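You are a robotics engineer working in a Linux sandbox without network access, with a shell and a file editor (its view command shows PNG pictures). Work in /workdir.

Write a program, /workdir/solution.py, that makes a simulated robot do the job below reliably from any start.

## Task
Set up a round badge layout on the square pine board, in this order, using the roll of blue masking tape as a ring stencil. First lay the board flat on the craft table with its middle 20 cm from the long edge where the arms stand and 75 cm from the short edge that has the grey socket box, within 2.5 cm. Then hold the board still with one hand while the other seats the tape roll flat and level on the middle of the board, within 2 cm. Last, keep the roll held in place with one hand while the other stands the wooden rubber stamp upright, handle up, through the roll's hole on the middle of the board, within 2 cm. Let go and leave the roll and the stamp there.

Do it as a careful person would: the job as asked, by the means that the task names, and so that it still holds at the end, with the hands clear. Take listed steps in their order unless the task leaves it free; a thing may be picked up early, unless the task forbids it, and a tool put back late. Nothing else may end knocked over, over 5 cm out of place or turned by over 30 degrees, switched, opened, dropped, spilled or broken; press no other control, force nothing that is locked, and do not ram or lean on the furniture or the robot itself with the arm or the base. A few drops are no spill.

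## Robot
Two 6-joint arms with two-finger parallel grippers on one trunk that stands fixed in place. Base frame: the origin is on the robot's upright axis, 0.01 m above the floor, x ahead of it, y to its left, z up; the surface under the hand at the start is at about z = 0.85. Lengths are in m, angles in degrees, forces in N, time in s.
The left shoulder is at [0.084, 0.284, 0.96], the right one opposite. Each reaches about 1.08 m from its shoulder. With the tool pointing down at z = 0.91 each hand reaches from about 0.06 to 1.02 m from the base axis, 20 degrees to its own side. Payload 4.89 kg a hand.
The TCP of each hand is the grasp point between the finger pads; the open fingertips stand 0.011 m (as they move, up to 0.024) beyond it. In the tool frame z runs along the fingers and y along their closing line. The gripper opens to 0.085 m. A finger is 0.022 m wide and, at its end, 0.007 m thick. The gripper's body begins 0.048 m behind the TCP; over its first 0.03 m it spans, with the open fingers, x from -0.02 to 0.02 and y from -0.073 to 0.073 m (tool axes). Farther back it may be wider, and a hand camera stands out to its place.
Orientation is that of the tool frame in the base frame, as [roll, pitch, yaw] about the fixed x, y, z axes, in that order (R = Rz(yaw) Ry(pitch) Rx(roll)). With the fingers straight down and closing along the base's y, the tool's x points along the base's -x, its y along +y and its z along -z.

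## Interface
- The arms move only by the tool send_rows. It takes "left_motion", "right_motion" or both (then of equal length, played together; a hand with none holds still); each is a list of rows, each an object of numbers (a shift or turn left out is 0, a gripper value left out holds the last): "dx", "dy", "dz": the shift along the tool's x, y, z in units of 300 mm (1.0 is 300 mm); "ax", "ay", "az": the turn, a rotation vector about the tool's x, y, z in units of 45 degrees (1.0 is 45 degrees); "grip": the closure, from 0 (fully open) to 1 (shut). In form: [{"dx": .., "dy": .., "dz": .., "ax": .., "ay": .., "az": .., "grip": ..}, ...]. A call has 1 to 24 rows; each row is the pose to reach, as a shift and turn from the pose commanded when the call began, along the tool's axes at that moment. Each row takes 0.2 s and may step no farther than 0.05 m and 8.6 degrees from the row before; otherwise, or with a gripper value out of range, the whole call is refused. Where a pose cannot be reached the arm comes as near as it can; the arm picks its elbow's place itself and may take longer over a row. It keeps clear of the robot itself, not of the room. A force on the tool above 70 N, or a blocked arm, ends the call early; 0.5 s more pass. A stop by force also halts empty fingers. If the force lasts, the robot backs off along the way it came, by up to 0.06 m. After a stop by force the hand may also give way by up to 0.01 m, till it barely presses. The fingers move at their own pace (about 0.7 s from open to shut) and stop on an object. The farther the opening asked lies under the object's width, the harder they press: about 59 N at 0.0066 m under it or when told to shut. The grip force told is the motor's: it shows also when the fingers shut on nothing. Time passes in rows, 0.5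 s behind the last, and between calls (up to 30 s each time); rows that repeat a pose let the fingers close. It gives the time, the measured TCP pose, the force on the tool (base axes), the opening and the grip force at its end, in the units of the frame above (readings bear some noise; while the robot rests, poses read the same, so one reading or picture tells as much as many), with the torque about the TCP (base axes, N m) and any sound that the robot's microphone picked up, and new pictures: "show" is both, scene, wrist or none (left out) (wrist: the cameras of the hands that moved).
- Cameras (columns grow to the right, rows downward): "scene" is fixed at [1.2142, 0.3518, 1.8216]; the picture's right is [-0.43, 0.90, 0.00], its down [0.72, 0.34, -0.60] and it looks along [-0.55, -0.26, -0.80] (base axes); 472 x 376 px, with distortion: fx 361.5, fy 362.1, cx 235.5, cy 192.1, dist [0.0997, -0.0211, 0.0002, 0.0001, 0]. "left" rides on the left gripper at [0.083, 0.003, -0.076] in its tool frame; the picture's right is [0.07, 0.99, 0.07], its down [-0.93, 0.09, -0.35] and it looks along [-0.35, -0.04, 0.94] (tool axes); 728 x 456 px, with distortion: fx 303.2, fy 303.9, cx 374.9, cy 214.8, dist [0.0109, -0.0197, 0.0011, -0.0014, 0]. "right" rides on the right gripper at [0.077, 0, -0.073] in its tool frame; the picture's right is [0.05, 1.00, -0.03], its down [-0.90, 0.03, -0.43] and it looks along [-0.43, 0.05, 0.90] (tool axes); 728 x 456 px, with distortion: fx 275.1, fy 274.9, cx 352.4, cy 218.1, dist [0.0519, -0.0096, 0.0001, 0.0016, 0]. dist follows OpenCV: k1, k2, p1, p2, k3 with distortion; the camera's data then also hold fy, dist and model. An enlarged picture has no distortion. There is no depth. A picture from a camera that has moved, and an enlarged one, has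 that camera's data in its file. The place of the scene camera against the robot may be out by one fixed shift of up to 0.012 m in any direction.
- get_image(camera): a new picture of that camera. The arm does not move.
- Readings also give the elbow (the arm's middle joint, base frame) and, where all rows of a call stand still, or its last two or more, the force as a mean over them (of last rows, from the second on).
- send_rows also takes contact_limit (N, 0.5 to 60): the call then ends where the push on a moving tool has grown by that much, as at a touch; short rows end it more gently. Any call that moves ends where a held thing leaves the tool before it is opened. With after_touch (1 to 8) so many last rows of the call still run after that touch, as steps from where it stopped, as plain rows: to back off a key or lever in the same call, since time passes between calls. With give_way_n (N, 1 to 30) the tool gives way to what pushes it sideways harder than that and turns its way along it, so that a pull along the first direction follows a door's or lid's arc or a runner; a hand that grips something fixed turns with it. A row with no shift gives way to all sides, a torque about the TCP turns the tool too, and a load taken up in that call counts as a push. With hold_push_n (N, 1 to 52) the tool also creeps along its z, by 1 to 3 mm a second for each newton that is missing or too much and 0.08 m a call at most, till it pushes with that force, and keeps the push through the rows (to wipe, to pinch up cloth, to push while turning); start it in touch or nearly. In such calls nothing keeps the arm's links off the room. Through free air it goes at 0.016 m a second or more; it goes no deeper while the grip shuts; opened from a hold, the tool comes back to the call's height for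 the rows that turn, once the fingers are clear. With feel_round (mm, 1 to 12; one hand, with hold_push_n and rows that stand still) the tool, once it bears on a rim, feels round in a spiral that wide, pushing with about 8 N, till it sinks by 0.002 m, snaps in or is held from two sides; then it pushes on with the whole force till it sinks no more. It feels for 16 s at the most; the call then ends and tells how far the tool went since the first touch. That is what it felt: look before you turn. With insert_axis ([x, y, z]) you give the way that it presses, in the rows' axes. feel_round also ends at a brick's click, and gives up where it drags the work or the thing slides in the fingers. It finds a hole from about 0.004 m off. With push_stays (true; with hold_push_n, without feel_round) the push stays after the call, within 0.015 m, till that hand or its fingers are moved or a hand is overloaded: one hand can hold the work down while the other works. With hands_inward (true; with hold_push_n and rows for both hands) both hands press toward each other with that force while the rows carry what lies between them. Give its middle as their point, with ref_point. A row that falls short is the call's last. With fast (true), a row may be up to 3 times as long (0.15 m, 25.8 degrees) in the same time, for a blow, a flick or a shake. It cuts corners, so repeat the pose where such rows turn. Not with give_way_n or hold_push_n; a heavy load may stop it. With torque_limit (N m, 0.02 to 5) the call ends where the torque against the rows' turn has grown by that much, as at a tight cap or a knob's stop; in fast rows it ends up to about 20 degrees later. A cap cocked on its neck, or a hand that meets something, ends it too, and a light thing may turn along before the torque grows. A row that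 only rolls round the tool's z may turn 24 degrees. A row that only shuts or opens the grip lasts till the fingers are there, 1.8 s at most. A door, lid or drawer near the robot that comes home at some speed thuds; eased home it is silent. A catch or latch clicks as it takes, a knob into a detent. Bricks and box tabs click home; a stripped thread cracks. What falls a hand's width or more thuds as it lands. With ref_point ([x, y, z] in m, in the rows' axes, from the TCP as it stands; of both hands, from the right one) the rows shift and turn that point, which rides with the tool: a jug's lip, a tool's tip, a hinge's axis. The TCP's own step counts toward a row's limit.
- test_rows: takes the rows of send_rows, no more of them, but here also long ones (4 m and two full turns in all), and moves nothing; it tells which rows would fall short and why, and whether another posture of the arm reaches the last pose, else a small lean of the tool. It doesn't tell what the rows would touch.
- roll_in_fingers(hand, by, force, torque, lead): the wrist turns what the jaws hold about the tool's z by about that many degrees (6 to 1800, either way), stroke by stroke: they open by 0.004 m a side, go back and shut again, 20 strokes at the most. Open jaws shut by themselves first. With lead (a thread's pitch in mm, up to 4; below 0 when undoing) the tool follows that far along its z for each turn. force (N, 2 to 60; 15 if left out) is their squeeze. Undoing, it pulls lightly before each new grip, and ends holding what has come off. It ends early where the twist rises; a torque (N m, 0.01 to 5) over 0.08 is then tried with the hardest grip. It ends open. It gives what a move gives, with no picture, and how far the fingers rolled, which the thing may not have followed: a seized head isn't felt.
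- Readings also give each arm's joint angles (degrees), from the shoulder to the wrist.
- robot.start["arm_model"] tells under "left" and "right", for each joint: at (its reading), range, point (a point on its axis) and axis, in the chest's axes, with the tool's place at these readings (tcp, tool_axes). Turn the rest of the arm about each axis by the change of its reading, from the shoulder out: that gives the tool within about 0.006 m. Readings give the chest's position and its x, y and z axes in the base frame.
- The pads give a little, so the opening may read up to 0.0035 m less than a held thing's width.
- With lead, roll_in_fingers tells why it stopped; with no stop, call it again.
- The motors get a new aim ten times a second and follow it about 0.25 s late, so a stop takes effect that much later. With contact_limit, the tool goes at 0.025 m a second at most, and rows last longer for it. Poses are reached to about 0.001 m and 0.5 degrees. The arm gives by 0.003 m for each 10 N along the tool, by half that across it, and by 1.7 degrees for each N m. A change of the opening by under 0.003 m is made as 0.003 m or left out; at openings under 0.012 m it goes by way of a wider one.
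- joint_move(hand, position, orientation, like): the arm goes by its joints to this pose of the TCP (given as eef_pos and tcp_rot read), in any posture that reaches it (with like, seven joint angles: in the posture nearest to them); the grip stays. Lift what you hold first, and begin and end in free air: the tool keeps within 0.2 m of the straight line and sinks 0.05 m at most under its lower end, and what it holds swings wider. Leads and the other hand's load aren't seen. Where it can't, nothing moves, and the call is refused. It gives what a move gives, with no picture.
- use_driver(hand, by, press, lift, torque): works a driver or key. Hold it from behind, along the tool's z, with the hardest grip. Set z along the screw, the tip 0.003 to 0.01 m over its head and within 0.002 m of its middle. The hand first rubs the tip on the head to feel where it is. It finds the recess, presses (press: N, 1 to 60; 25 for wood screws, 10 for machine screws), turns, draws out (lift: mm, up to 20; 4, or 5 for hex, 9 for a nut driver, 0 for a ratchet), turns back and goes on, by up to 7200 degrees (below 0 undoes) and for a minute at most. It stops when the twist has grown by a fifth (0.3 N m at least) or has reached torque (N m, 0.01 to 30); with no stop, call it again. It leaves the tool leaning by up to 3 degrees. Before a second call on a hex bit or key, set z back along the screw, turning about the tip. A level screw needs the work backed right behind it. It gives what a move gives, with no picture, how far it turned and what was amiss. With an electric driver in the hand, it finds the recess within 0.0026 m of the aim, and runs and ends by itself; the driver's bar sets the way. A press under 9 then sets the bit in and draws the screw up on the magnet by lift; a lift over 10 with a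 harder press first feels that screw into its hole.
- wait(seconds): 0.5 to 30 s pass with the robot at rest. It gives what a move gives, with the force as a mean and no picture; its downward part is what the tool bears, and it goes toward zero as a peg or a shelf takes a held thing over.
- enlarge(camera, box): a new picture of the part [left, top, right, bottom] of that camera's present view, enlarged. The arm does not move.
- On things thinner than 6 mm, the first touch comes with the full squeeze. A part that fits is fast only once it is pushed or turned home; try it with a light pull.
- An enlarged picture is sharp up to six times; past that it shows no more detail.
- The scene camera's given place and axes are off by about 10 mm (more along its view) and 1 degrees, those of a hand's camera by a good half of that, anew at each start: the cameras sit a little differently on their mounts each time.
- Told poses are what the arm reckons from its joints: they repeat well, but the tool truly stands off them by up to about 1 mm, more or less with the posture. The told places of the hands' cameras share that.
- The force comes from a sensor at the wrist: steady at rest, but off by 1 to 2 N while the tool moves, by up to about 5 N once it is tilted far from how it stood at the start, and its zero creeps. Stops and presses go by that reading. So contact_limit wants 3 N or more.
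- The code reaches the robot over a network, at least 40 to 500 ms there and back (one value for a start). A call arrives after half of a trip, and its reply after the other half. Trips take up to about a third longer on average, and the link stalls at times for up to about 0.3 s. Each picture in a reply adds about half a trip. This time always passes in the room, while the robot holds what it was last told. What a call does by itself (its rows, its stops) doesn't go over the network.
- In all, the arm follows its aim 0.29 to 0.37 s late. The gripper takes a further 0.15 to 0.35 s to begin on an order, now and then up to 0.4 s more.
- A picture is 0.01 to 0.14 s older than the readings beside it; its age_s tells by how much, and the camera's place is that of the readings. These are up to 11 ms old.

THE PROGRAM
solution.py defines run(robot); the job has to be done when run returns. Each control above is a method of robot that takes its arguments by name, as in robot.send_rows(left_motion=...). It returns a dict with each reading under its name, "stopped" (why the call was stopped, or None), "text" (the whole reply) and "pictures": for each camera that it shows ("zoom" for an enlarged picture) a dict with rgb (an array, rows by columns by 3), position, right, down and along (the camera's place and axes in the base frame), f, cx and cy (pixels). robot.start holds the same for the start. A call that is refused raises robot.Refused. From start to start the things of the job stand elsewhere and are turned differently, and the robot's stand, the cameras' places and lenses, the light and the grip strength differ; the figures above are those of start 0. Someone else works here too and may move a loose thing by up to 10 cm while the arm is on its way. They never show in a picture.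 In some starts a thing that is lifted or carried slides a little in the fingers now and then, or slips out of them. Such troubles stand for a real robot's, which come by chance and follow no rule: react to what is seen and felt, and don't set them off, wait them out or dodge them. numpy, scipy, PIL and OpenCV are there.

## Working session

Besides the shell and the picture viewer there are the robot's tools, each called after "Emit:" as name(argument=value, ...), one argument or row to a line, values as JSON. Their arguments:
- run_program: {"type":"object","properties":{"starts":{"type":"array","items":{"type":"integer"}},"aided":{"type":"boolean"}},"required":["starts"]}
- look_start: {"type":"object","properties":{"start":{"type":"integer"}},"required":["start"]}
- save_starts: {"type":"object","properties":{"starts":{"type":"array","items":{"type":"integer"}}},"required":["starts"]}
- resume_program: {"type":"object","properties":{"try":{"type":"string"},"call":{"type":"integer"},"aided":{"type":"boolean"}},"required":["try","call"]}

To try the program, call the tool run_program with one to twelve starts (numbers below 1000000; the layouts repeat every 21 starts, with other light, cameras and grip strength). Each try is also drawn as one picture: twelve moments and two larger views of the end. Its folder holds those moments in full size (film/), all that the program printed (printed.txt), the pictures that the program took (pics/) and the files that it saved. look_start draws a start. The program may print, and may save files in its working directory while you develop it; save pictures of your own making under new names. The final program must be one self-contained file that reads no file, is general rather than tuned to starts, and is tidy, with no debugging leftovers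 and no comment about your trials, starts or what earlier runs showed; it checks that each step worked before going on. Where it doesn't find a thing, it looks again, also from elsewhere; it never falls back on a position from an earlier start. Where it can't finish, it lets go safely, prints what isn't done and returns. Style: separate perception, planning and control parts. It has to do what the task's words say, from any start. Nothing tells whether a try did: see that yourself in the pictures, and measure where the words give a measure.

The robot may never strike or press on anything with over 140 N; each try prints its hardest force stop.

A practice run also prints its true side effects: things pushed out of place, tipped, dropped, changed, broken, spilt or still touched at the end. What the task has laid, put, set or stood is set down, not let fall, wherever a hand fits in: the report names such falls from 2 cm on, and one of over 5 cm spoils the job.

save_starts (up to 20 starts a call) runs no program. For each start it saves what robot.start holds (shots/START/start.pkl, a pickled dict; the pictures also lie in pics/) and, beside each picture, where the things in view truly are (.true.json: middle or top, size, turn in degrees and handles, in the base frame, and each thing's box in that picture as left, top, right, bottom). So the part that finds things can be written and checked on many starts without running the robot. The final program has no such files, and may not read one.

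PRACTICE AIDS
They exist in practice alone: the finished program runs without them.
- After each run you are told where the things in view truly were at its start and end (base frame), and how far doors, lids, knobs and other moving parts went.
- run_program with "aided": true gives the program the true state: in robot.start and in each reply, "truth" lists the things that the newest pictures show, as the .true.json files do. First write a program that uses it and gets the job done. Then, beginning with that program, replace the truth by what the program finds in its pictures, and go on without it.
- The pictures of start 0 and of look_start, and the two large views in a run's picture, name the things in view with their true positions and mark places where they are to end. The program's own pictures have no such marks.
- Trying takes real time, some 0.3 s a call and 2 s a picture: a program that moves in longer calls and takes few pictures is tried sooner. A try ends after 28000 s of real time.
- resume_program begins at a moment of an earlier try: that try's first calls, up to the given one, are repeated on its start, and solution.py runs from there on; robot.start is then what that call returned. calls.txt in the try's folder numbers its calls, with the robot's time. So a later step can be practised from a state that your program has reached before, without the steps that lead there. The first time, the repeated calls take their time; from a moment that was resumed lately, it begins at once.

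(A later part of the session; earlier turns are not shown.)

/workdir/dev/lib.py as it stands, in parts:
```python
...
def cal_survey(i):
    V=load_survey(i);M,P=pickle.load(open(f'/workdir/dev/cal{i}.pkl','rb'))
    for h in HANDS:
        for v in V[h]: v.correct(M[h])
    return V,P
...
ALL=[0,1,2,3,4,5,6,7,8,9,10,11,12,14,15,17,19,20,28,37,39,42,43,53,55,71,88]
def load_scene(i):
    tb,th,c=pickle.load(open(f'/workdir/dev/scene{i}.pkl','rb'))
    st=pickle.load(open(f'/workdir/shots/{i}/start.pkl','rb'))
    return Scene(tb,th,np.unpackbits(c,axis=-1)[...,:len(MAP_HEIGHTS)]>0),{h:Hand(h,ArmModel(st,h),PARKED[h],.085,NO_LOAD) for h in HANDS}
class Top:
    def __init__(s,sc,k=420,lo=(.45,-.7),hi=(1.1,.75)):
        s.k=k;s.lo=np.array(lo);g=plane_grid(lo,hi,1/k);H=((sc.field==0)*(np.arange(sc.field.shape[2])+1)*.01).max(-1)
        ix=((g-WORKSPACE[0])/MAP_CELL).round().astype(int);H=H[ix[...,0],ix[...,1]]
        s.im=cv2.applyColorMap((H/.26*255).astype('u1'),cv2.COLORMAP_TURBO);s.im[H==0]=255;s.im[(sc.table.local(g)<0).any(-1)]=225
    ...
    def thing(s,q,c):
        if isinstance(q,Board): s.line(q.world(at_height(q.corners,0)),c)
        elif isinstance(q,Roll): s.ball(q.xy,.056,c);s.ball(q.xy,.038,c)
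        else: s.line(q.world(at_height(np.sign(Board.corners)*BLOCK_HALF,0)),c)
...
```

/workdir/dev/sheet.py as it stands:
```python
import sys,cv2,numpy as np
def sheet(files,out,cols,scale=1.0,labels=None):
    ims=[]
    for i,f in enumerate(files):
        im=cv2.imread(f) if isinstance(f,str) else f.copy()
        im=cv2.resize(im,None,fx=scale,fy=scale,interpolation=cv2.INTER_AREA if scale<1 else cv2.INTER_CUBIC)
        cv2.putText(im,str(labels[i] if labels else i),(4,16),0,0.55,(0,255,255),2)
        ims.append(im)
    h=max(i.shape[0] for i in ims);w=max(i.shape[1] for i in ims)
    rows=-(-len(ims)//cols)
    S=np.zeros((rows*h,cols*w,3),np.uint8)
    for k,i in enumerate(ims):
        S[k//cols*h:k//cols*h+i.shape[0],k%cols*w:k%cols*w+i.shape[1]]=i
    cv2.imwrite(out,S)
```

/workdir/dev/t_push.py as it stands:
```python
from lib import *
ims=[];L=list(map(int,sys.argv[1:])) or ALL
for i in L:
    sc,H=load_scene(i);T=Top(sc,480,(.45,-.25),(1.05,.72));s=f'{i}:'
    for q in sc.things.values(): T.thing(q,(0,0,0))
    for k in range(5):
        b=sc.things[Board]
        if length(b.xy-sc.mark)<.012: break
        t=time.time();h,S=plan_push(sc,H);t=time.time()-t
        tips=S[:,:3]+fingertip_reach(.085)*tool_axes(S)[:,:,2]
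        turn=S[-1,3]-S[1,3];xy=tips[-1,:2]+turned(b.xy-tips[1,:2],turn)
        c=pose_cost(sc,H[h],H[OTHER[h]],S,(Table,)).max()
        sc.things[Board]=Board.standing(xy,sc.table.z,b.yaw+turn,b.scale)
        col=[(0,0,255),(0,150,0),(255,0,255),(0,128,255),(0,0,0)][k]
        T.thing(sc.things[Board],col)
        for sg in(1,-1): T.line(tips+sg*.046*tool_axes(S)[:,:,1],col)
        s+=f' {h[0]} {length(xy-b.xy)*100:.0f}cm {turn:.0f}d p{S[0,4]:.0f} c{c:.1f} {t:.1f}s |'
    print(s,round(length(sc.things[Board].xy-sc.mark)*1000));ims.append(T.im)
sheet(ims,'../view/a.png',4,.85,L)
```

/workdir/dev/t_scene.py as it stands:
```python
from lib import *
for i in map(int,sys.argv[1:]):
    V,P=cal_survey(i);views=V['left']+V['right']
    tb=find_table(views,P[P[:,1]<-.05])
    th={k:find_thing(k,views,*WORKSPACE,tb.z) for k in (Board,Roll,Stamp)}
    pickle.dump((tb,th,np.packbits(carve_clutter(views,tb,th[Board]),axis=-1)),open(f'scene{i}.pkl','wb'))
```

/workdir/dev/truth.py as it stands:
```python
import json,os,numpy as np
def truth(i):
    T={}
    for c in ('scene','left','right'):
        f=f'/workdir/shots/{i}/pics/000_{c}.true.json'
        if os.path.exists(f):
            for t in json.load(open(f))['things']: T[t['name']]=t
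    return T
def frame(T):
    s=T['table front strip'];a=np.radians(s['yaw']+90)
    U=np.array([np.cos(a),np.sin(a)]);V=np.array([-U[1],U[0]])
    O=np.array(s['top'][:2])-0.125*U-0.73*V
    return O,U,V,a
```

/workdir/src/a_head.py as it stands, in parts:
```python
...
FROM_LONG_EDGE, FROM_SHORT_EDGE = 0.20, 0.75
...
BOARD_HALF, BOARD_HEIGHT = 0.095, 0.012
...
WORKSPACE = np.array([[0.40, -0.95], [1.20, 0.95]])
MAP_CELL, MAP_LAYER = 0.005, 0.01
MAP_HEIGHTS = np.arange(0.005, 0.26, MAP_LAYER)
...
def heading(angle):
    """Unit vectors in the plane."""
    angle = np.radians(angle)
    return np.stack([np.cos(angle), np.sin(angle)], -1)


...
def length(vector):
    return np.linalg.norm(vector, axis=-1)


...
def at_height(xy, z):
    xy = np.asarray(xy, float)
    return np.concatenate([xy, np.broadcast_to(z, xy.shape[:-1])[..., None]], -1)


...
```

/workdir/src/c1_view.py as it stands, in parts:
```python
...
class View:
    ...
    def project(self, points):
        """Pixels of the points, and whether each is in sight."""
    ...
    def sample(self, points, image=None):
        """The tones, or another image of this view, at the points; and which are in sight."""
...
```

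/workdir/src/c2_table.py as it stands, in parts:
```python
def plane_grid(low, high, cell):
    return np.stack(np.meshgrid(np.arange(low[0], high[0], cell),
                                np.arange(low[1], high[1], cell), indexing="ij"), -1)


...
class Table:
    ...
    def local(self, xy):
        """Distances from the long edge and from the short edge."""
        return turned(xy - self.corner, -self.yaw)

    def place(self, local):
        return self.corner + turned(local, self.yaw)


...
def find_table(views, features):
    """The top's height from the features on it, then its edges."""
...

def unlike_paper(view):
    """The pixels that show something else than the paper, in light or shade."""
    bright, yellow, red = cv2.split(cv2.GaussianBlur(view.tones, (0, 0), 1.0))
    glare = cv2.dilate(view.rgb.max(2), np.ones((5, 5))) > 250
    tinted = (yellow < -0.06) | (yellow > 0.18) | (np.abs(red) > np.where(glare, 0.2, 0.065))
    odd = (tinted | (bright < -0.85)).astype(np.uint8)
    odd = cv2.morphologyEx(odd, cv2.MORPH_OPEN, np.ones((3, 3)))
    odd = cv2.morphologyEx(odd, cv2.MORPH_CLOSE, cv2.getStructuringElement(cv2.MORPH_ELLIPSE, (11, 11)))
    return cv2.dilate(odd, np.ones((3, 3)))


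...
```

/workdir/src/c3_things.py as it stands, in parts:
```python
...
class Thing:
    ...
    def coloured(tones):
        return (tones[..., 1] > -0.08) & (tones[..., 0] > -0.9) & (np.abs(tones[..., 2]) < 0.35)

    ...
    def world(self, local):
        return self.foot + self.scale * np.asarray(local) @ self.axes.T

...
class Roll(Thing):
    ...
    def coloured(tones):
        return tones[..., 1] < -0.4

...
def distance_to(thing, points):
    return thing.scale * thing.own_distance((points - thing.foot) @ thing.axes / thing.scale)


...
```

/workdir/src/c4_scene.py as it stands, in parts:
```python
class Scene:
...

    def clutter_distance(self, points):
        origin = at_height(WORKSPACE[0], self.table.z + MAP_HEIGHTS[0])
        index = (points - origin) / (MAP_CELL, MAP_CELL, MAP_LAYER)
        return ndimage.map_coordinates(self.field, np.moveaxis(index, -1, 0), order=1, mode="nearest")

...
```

View /workdir/view/a.png

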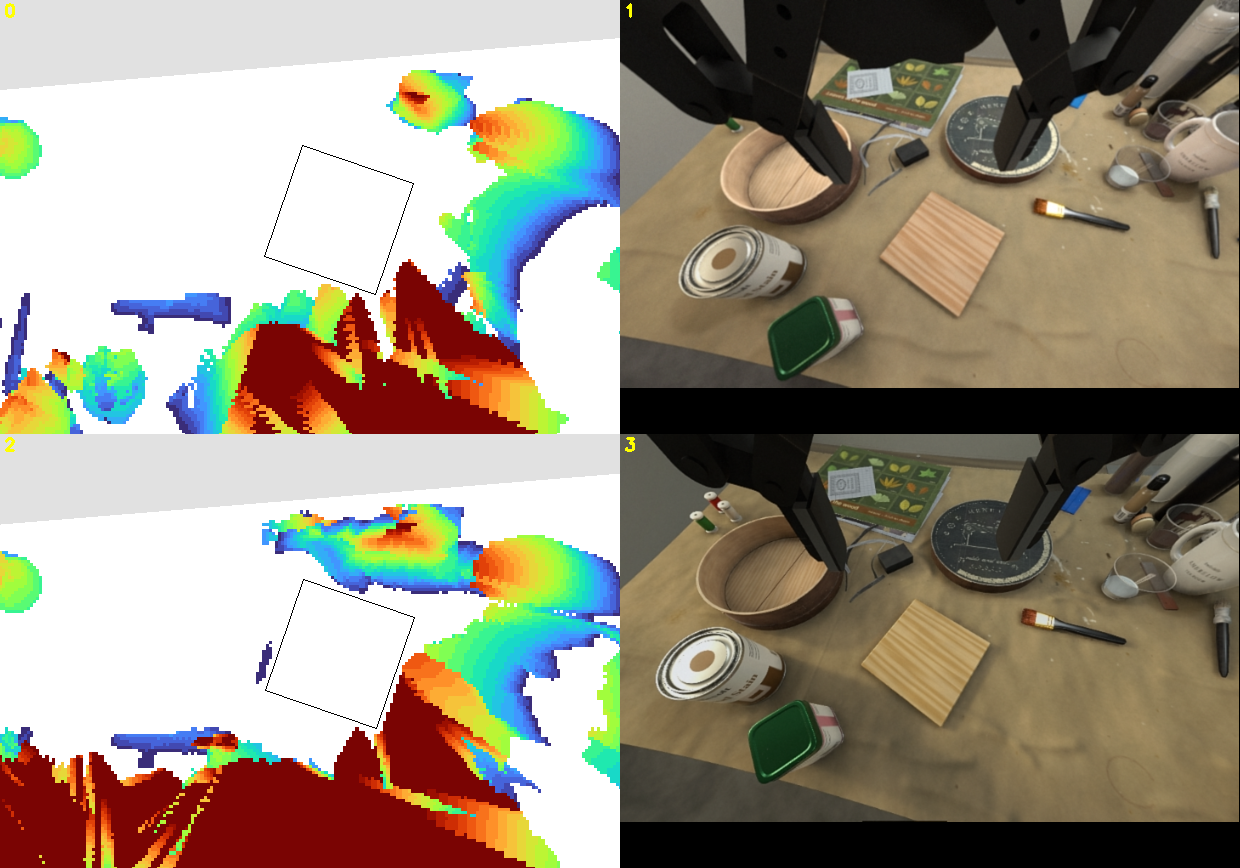

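```bash
cd /workdir
cd dev; cat > t.py <<'E'
from lib import *
ims=[]
for i in (88,):
    V,P=cal_survey(i);views=V['left']+V['right'];tb=find_table(views,P[P[:,1]<-.05])
    for k in (8,6):
        v=V['left'][k];im=v.rgb[...,::-1].copy();m=unlike_paper(v)
        im[m>0]=im[m>0]//2+np.uint8([0,0,120]);ims.append(im)
        for c,s in((1,.3),(2,.15)): ims.append(cv2.applyColorMap(np.clip(cv2.GaussianBlur(v.tones[...,c],(0,0),1)/s*127+128,0,255).astype('u1'),cv2.COLORMAP_TURBO))
    for v in V['left']:
        t,s=v.sample(at_height(plane_grid((.64,.40),(.66,.46),.002),tb.z))
        if s.sum()>20: print(t[s].mean(0),t[s].std(0),v.paper)
sheet(ims,'../view/a.png',3,.62)
E
python t.py
```

```text
[-0.2648 -0.0688 -0.0181] [0.067  0.0153 0.0077] [4.8848 0.4097 0.1302]
[-0.2481 -0.0733 -0.0214] [0.069  0.0176 0.0109] [4.7395 0.4135 0.1342]
[-0.2384 -0.0679 -0.0194] [0.0695 0.0173 0.0099] [4.8334 0.4082 0.1316]
[-0.339  -0.0959 -0.0371] [0.0668 0.0193 0.0113] [4.7881 0.4382 0.1496]
[-0.2921 -0.074  -0.0216] [0.071  0.019  0.0115] [4.8181 0.412  0.1321]
```

View /workdir/view/a.png

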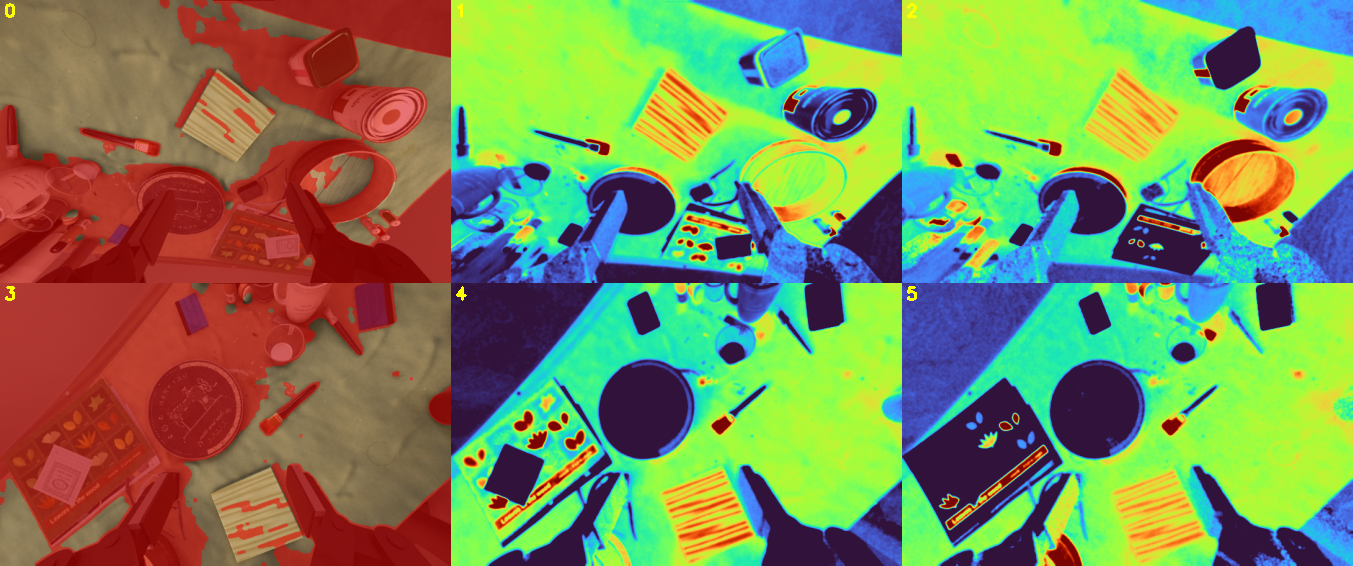

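```bash
cd /workdir && python - <<'E'
s=open('src/c2_table.py').read()
a=s.index('def unlike_paper')
s=s[:a]+'''def disc(width):
    return cv2.getStructuringElement(cv2.MORPH_ELLIPSE, (width, width))


def unlike_paper(view):
    """The pixels that show something else than the paper, in light or shade."""
    tones = cv2.GaussianBlur(view.tones, (0, 0), 1.0)
    # The light's colour drifts over the table: compare with the paper nearby.
    likely = (np.abs(tones) < (0.85, 0.13, 0.06)).all(-1) & (tones[..., 1] < 0.06)
    weight = cv2.blur(likely.astype(np.float32), (71, 71))[..., None]
    nearby = cv2.blur(tones * likely[..., None], (71, 71)) / (weight + 0.05)
    _, yellow, red = cv2.split(tones - nearby)
    glare = cv2.dilate(view.rgb.max(2), disc(5)) > 250
    tinted = (yellow < -0.06) | (yellow > 0.18) | (np.abs(red) > np.where(glare, 0.2, 0.065))
    odd = (tinted | (tones[..., 0] < -0.85)).astype(np.uint8)
    odd = cv2.morphologyEx(odd, cv2.MORPH_OPEN, np.ones((3, 3)))
    return cv2.dilate(cv2.morphologyEx(odd, cv2.MORPH_CLOSE, disc(11)), np.ones((3, 3)))


def silhouette_hull(views, table, board):
    """Cells (x, y, layer) through which hardly any view sees the paper or the board."""
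    grid = plane_grid(*WORKSPACE, MAP_CELL)
    masks = [unlike_paper(view) for view in views]
    wood = board.world(at_height(plane_grid((-0.1, -0.1), (0.1, 0.1), 0.0007), BOARD_HEIGHT))
    for view, mask in zip(views, masks):
        pixels, seen = view.project(wood)
        column, row = pixels[seen].round().astype(int).T
        mask[row, column] &= ~board.coloured(view.tones[row, column])
    over_table = (table.local(grid) > (0.005, 0.005)).all(-1)
    layers, in_doubt = [np.zeros_like(over_table)], over_table
    for height in MAP_HEIGHTS:
        cells = at_height(grid[in_doubt], table.z + height)
        sights, clear = np.zeros((2, len(cells)))
        for view, mask in zip(views, masks):
            odd, seen = view.sample(cells, mask)
            spread = height / max(view.place[2] - table.z - height, 1e-3)
            behind = table.local(cells[:, :2] + spread * (cells[:, :2] - view.place[:2]))
            seen &= ((behind > 0) & (behind < (0.75, 1.75))).all(1)
            sights += seen
            clear += seen & (odd == 0)
        layer = np.zeros_like(over_table)
        layer[in_doubt] = (clear <= 0.18 * sights) & ((sights >= 3) | layers[-1][in_doubt])
        layers.append(layer)
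        # Nothing tall stands on a thin strip, and only a low part, such as a handle, juts out.
        if height < 0.02:
            in_doubt = ndimage.binary_dilation(layer)
            footing = ndimage.binary_dilation(ndimage.binary_opening(layer, disc(3)), disc(15))
        else:
            stout = ndimage.binary_opening(layer, np.ones((3, 3)))
            in_doubt = footing & ndimage.binary_dilation(stout, disc(7 if height < 0.08 else 3))
    return np.stack(layers[1:], -1)


def carve_clutter(views, table, board):
    """The hull, cut down to the highest cells that look the same from most sides."""
    hull = silhouette_hull(views, table, board)
    x, y, layer = np.nonzero(hull)
    cells = at_height(WORKSPACE[0] + np.c_[x, y] * MAP_CELL, table.z + MAP_HEIGHTS[layer])
    allowed = np.float32([0.25, 0.05, 0.04])
    lows, highs, tones, sights = [], [], [], []
    for view in views:
        tone, seen = view.sample(cells)
        tones.append(tone)
        sights.append(seen & (length(cells[:, :2] - view.place[:2]) < 1.5 * (view.place[2] - cells[:, 2])))
        lows.append(view.sample(cells, cv2.erode(view.tones, disc(9)))[0] - allowed)
        highs.append(view.sample(cells, cv2.dilate(view.tones, disc(9)))[0] + allowed)
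    lows, highs, sights = np.array(lows), np.array(highs), np.array(sights)
    agreeing = np.max([seen * (sights & ((lows < tone) & (tone < highs)).all(-1)).sum(0)
                       for tone, seen in zip(tones, sights)], 0)
    surface = np.zeros_like(hull)
    surface[x, y, layer] = agreeing >= 0.6 * sights.sum(0)
    surface = ndimage.binary_opening(surface, np.ones((2, 2, 1)))
    covered = np.logical_or.accumulate(surface[..., ::-1], -1)[..., ::-1]
    return hull & ndimage.binary_dilation(covered, np.ones((3, 3, 3)))


'''
open('src/c2_table.py','w').write(s)
E
cd dev; cat > t_hull.py <<'E'
from lib import *
from multiprocessing import Pool
def job(i):
    cv2.setNumThreads(1)
    V,P=cal_survey(i);views=V['left']+V['right']
    tb=find_table(views,P[P[:,1]<-.05]);_,th,_=pickle.load(open(f'scene{i}.pkl','rb'))
    t=time.time();S=carve_clutter(views,tb,th[Board]);t=time.time()-t
    pickle.dump((tb,th,np.packbits(S,axis=-1)),open(f'scene{i}.pkl','wb'))
    sc,_=load_scene(i);T=truth(i)
    for r in pickle.load(open(sorted(glob.glob(f'/workdir/runs/*_start{i}/survey.pkl'))[-1],'rb')):
        for q in r.get('truth') or []: T[q['name']]=q
    s=f'{i} {t:.0f}s vol {(S.sum(-1)*(tb.local(plane_grid(*WORKSPACE,MAP_CELL))<(.4,1.4)).all(-1)).sum()*25e-5:.1f}'
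    for n,q in T.items():
        if 'foot_top_z' in q and q['foot_top_z'][1]-tb.z>.05 and n!='rubber stamp' and tb.local(np.array(q['centre'][:2]))[0]<.4 and 'plug' not in n:
            r=min(q['size'][:2])/2*.9;z=np.linspace(*q['foot_top_z'],8)
            p=at_height(np.array(q['centre'][:2])+np.r_[[r]*6,r/2,0][:,None,None]*heading(np.arange(0,360,30)),z[:,None])
            d=sc.clutter_distance(p).max()
            if d>.007: s+=f' [{n} {d*1000:.0f}]'
    I=Top(sc,300,(.45,-.75),(1.1,.85))
    for q in th.values(): I.thing(q,(0,0,0))
    return s,I.im
if __name__=='__main__':
    L=list(map(int,sys.argv[1:])) or ALL
    R=Pool(2).map(job,L)
    print(' | '.join(r[0] for r in R));sheet([r[1] for r in R],'../view/a.png',3,1,L)
E
python t_hull.py 4 88 0 42 3 6 8 9 11 14 15 53 55 71 20
```

```text
4 3s vol 6.0 [mug 10] | 88 3s vol 5.8 [mug 15] [wood stain tin 16] | 0 2s vol 2.6 | 42 2s vol 2.6 | 3 2s vol 4.1 [stain bottle nozzle cap 13] [brown stain squeeze bottle 9] [round wooden cheese box 95] | 6 2s vol 5.2 [glue bottle nozzle cap 13] | 8 2s vol 4.6 [glue bottle nozzle cap 16] [mug 16] | 9 2s vol 5.6 [stain bottle nozzle cap 19] [brown stain squeeze bottle 18] [lid 16] [tea tin 16] [round wooden cheese box 102] | 11 2s vol 2.9 [round wooden cheese box 98] | 14 2s vol 4.2 [glue bottle nozzle cap 14] [stain bottle nozzle cap 292] [brown stain squeeze bottle 290] | 15 2s vol 5.5 [black ink bottle 7] [round wooden cheese box 65] | 53 2s vol 2.9 | 55 2s vol 4.6 | 71 2s vol 4.4 [glue bottle nozzle cap 16] | 20 2s vol 2.8 [glue stick 11] [round wooden cheese box 139]
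```

View /workdir/view/a.png

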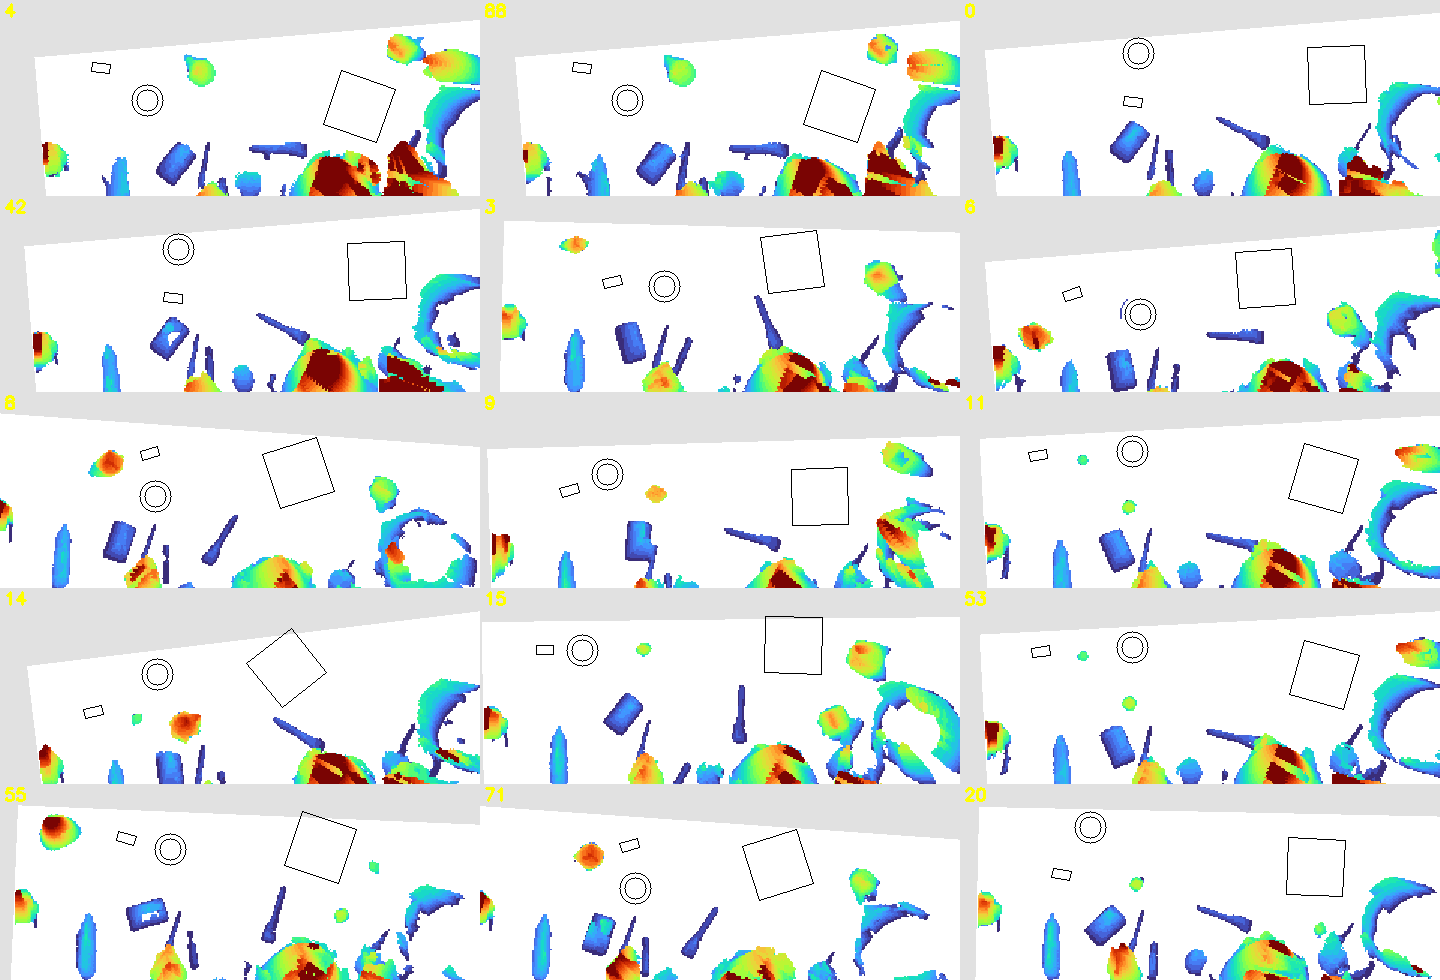

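```bash
cd /workdir/dev; cat > t.py <<'E'
from lib import *
ims=[]
for i,h in ((14,'left'),(9,'right')):
    V,P=cal_survey(i);views=V['left']+V['right'];tb=find_table(views,P[P[:,1]<-.05])
    c=np.array(truth(i)['brown stain squeeze bottle']['centre']);print(truth(i)['brown stain squeeze bottle'])
    A=[];B=[]
    for v in V[h][1:]:
        p,s=v.project(c-[0,0,.03]);im=v.rgb[...,::-1].copy();m=unlike_paper(v)
        M=np.array([[1,0,80-p[0]],[0,1,80-p[1]]],float);A.append(cv2.warpAffine(im,M,(160,160)))
        im[m>0]=im[m>0]//2+np.uint8([0,0,120]);im[v.hidden>0,0]=150;B.append(cv2.warpAffine(im,M,(160,160)))
    ims+=A+B
sheet(ims,'../view/a.png',8,1)
E
python t.py
```

```text
{'name': 'brown stain squeeze bottle', 'centre': [0.645, 0.454, 0.94], 'size': [0.055, 0.055, 0.16], 'yaw': -80.0, 'tilt': 0, 'foot_top_z': [0.86, 1.02]}
{'name': 'brown stain squeeze bottle', 'centre': [0.789, -0.164, 0.944], 'size': [0.055, 0.055, 0.16], 'yaw': 133.0, 'tilt': 0, 'foot_top_z': [0.864, 1.024], 'box': [439, 260, 493, 320]}
```

View /workdir/view/a.png

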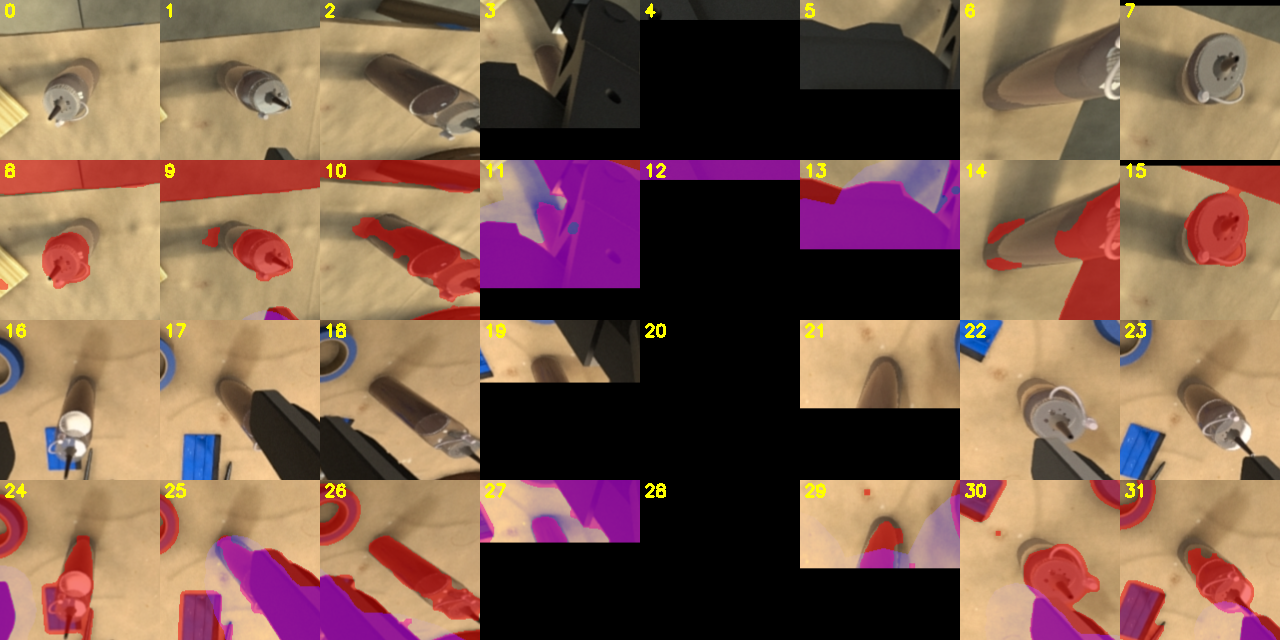

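```bash
cd /workdir && python - <<'E'
s=open('src/c2_table.py').read()
a=s.index('def silhouette_hull')
s=s[:a]+'''class Silhouettes:
    """What one view shows of the table's plane: paper or board, something else, or nothing."""
    low, high = WORKSPACE[0], WORKSPACE[1] + 0.25
    UNSEEN, CLEAR, EXPLAINED, UNEXPLAINED = range(4)

    def __init__(self, view, table, board):
        grid = plane_grid(self.low, self.high, MAP_CELL / 2)
        points = at_height(grid, table.z)
        odd, seen = view.sample(points, unlike_paper(view))
        wood = length(grid - board.xy) < board.radius + 0.02
        wood[wood] = board.coloured(view.sample(points[wood])[0]) & (distance_to(board, points[wood]) < 0.012)
        seen &= ((table.local(grid) > 0.004) & (table.local(grid) < (0.75, 1.75))).all(-1)
        self.marks = np.uint8(seen * np.where((odd == 0) | wood, self.CLEAR, self.UNEXPLAINED))
        self.nadir, self.height = (view.place[:2] - self.low) / MAP_CELL, view.place[2] - table.z

    def _casting(self, height):
        spread = self.height / max(self.height - height, 1e-3)
        return 2 * np.c_[spread * np.eye(2), (1 - spread) * self.nadir[::-1]]

    def behind(self, shape, height):
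        """The marks that lie behind the map's cells at this height."""
        return cv2.warpAffine(self.marks, self._casting(height), shape[::-1],
                              flags=cv2.INTER_NEAREST | cv2.WARP_INVERSE_MAP)

    def explain(self, solid, height):
        cast = cv2.warpAffine(cv2.dilate(np.uint8(solid), disc(5)), self._casting(height),
                              self.marks.shape[::-1])
        self.marks[(cast > 0) & (self.marks == self.UNEXPLAINED)] = self.EXPLAINED


def height_map(views, table, board):
    """How high something stands on each cell of the map, built up layer by layer.

    A patch of a layer is solid if hardly any view sees the paper through it and if it
    accounts for parts of the silhouettes that nothing lower accounts for. It needs nothing
    under it, since the paper shows through clear bottles.
    """
    over_table = (table.local(plane_grid(*WORKSPACE, MAP_CELL)) > 0).all(-1)
    silhouettes = [Silhouettes(view, table, board) for view in views]
    layers, heights = [], np.zeros(over_table.shape)
    for height in MAP_HEIGHTS:
        marks = np.array([each.behind(over_table.shape, height) for each in silhouettes])
        sights, clear = (marks != Silhouettes.UNSEEN).sum(0), (marks == Silhouettes.CLEAR).sum(0)
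        below = layers[-1] if layers else np.zeros_like(over_table)
        patches, count = ndimage.label(over_table & (clear <= 0.18 * sights) & ((sights >= 3) | below))

        def area(cells):
            return np.bincount(patches[cells & (patches > 0)], minlength=count + 1)

        witnesses = np.sum([area(mark == Silhouettes.UNEXPLAINED) >= 3 for mark in marks], 0)
        rooted = (area(below) > 0) & ((witnesses >= 1) | (area(sights >= 2) == 0))
        layers.append((rooted | ((witnesses >= 3) & (area(over_table) >= 12)))[patches])
        heights[layers[-1]] = height + MAP_LAYER / 2
        if len(layers) >= 3:
            for each in silhouettes:
                each.explain(layers[-3], height - 2 * MAP_LAYER)
    return heights


'''
open('src/c2_table.py','w').write(s)
s=open('src/c4_scene.py').read()
a=s.index('    def __init__');b=s.index('    def clutter_distance')
s=s[:a]+'''    def __init__(self, table, things, heights):
        self.table, self.things = table, things
        self.mark = table.place([FROM_LONG_EDGE, FROM_SHORT_EDGE])
        cells, clutter = plane_grid(*WORKSPACE, MAP_CELL), heights > 0
        for thing in things.values():
            own = distance_to(thing, at_height(cells, table.z + 0.005)) < 0.012
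            clutter &= ~ndimage.binary_fill_holes(own)
        patches, _ = ndimage.label(clutter, np.ones((3, 3)))
        clutter &= (np.bincount(patches.ravel()) >= 10)[patches]
        self.clutter_outlines = cells[clutter & ~ndimage.binary_erosion(clutter)]
        # Thin tops, such as nozzles, stand somewhat higher than the silhouettes tell.
        solid = np.arange(MAP_HEIGHTS[0], 0.4, MAP_LAYER) < 1.05 * (heights * clutter)[..., None]
        self.field = ndimage.distance_transform_edt(~solid, (MAP_CELL, MAP_CELL, MAP_LAYER))

'''+s[b:]
open('src/c4_scene.py','w').write(s)
for f in ('t_hull','t_scene'):
    s=open(f'dev/{f}.py').read()
    s=s.replace('np.packbits(S,axis=-1)','S').replace('np.packbits(carve_clutter(views,tb,th[Board]),axis=-1)','height_map(views,tb,th[Board])').replace('carve_clutter','height_map').replace('S.sum(-1)*','S*100*').replace("and 'plug' not in n","and 'plug' not in n and 'cheese' not in n")
    open(f'dev/{f}.py','w').write(s)
s=open('dev/lib.py').read().replace("np.unpackbits(c,axis=-1)[...,:len(MAP_HEIGHTS)]>0","c");open('dev/lib.py','w').write(s)
E
cd dev; python t_hull.py 4 88 0 42 3 6 8 9 11 14 15 53 55 71 20
```

```text
4 2s vol 8.0 [mug 9] | 88 2s vol 6.7 [mug 10] | 0 2s vol 2.6 | 42 2s vol 2.9 | 3 2s vol 4.7 [stain bottle nozzle cap 19] | 6 2s vol 6.5 [glue bottle nozzle cap 8] | 8 2s vol 5.4 [glue bottle nozzle cap 27] [mug 10] | 9 2s vol 7.1 [stain bottle nozzle cap 19] | 11 2s vol 3.3 | 14 2s vol 6.5 [glue bottle nozzle cap 10] [stain bottle nozzle cap 13] | 15 2s vol 5.4 | 53 2s vol 3.1 | 55 2s vol 4.5 | 71 2s vol 4.1 [glue bottle nozzle cap 10] | 20 2s vol 3.0
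```

View /workdir/view/a.png

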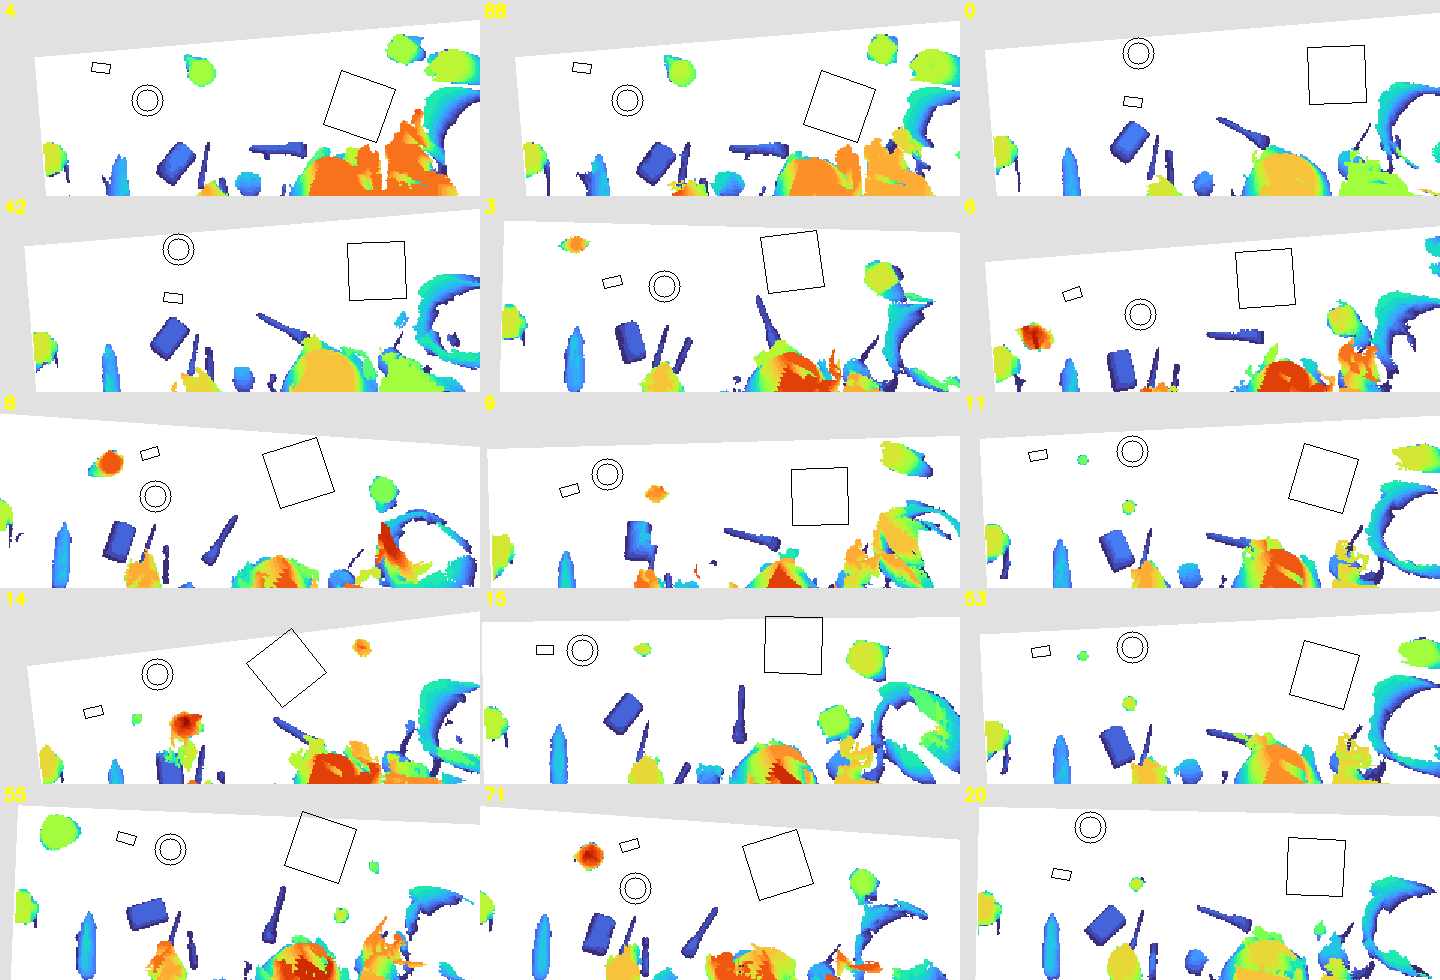

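```bash
cd /workdir && python - <<'E'
s=open('src/c2_table.py').read()
a=s.index('        patches, count = ndimage.label(over_table');b=s.index('        heights[layers[-1]]')
s=s[:a]+'''        hull = over_table & (clear <= 0.18 * sights) & ((sights >= 3) | below)
        fresh = np.float32(hull & (marks == Silhouettes.UNEXPLAINED))
        witnesses = np.sum([cv2.boxFilter(each, -1, (17, 17), normalize=False) > 2.5 for each in fresh], 0)
        rooted = ndimage.binary_dilation(below) & (witnesses >= np.minimum(sights / 3 - 0.5, 2))
        free_standing = ndimage.binary_opening(hull & (fresh.sum(0) >= 2), np.ones((2, 2)))
        layers.append(hull & (rooted | (free_standing & (witnesses >= 3))))
'''+s[b:]
s=s.replace("A patch of a layer is solid if hardly any view sees the paper through it and if it\n    accounts for parts of the silhouettes that nothing lower accounts for. It needs nothing\n    under it, since the paper shows through clear bottles.",
"A cell is solid if hardly any view sees the paper through it and if it, or a cell near it,\n    accounts for parts of the silhouettes that nothing lower accounts for. With strong evidence\n    it needs nothing under it, since the paper shows through clear bottles.")
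open('src/c2_table.py','w').write(s)
E
cd dev; python t_hull.py 4 88 0 42 3 6 8 9 11 14 15 53 55 71 20
```

```text
4 2s vol 5.3 [mug 9] [lid 21] [wood stain tin 24] | 88 2s vol 5.3 [mug 10] [wood stain tin 23] | 0 2s vol 2.4 | 42 2s vol 2.4 | 3 2s vol 4.2 [stain bottle nozzle cap 19] | 6 2s vol 5.2 [lid 34] [tea tin 18] [glue bottle nozzle cap 8] | 8 2s vol 4.3 [glue bottle nozzle cap 27] [mug 10] | 9 2s vol 5.2 [stain bottle nozzle cap 12] | 11 2s vol 2.8 [lid 25] [tea tin 9] | 14 2s vol 5.3 [glue bottle nozzle cap 10] [stain bottle nozzle cap 13] | 15 2s vol 5.0 [lid 20] [wood stain tin 15] [tea tin 17] | 53 2s vol 2.7 | 55 2s vol 4.1 | 71 2s vol 4.1 [glue bottle nozzle cap 10] | 20 2s vol 2.6
```

View /workdir/view/a.png

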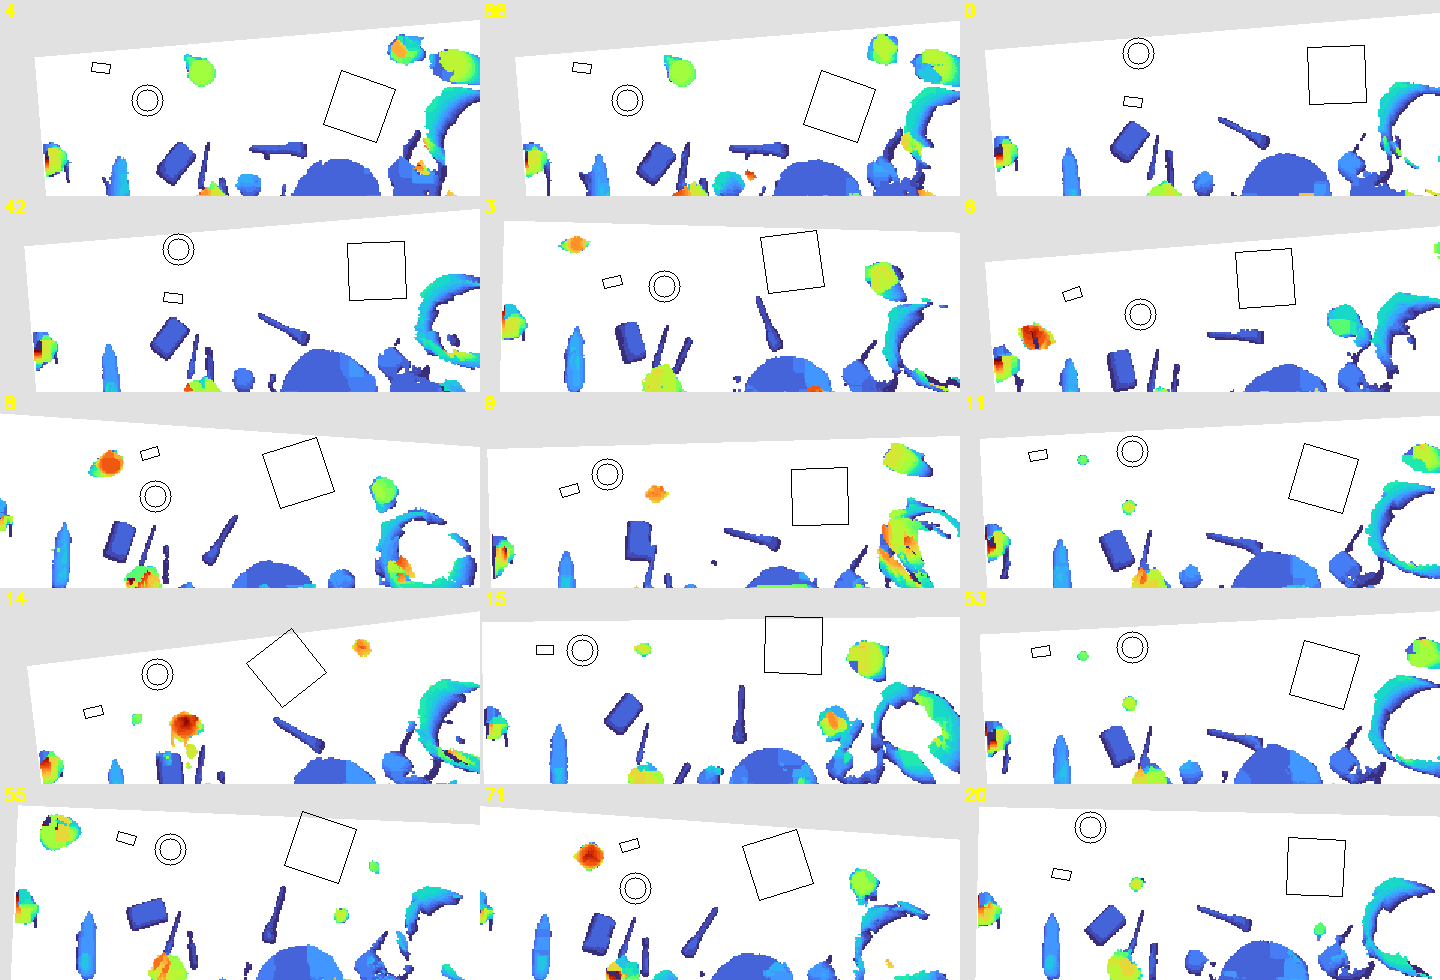

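```bash
cd /workdir && python - <<'E'
s=open('src/c2_table.py').read()
a=s.index('        rooted = ndimage');b=s.index('        heights[layers[-1]]')
s=s[:a]+'''        rooted = hull & ndimage.binary_dilation(below)
        free_standing = ndimage.binary_opening(fresh.sum(0) >= 2, np.ones((2, 2))) & (witnesses >= 3)
        sure = free_standing | (rooted & (witnesses >= np.minimum((sights - 1) / 4, 2)))
        layers.append(ndimage.binary_dilation(sure, iterations=10, mask=rooted))
'''+s[b:]
s=s.replace("if len(layers) >= 3:","if len(layers) > 3:").replace("layers[-3], height - 2 *","layers[-4], height - 3 *")
open('src/c2_table.py','w').write(s)
E
cd dev; python t_hull.py; python t_push.py 4 88 0 42 1 3 6 8 9 11 14 15 17 19 55 20
```

```text
0 2s vol 2.8 | 1 2s vol 2.8 | 2 2s vol 5.1 [glue bottle nozzle cap 16] | 3 2s vol 4.7 [stain bottle nozzle cap 10] | 4 2s vol 6.8 [mug 9] | 5 2s vol 2.6 | 6 2s vol 6.0 [glue bottle nozzle cap 8] | 7 2s vol 3.8 [mug 10] | 8 2s vol 5.1 [glue bottle nozzle cap 10] [mug 10] | 9 2s vol 7.0 [stain bottle nozzle cap 12] | 10 2s vol 2.5 | 11 2s vol 3.3 | 12 2s vol 5.3 | 14 2s vol 6.0 [glue bottle nozzle cap 10] [stain bottle nozzle cap 13] | 15 2s vol 5.8 | 17 2s vol 2.7 | 19 2s vol 4.0 | 20 2s vol 3.1 | 28 2s vol 3.5 [mug 10] | 37 2s vol 3.5 | 39 2s vol 2.8 | 42 2s vol 2.9 | 43 2s vol 2.8 | 53 2s vol 3.2 | 55 2s vol 4.9 | 71 2s vol 4.7 [glue bottle nozzle cap 10] | 88 2s vol 6.4 [mug 10]
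4: l 32cm 22d p-12 c0.0 0.4s | 0
88: l 32cm 22d p0 c0.0 0.5s | 0
0: l 41cm 4d p-12 c0.0 0.6s | 8
42: l 42cm 4d p-12 c0.0 0.6s | 8
1: l 35cm 10d p0 c0.0 0.5s | l 12cm -4d p0 c0.0 0.2s | 8
3: l 22cm -13d p0 c0.0 0.4s | l 9cm -4d p0 c0.0 0.2s | 4
6: l 19cm 3d p0 c0.0 0.4s | l 7cm 0d p0 c0.0 0.2s | 8
8: l 3cm 0d p0 c0.0 0.5s | l 28cm 0d p0 c0.0 0.5s | 0
9: l 35cm 0d p0 c0.0 0.5s | 8
11: l 39cm 22d p-12 c0.2 0.8s | 0
14: l 14cm 0d p0 c0.0 0.3s | 8
15: l 27cm -5d p-12 c0.0 0.4s | l 11cm -4d p0 c0.0 0.3s | 0
17: l 34cm 27d p0 c0.0 0.5s | r 10cm 4d p0 c0.0 0.3s | 8
19: l 12cm 13d p0 c0.0 0.5s | l 20cm 27d p0 c0.0 0.4s | 0
55: l 5cm 0d p0 c0.0 0.4s | l 26cm 27d p-12 c0.0 0.3s | l 7cm -4d p0 c0.0 0.3s | 0
20: l 38cm 9d p0 c0.0 0.7s | 0
```

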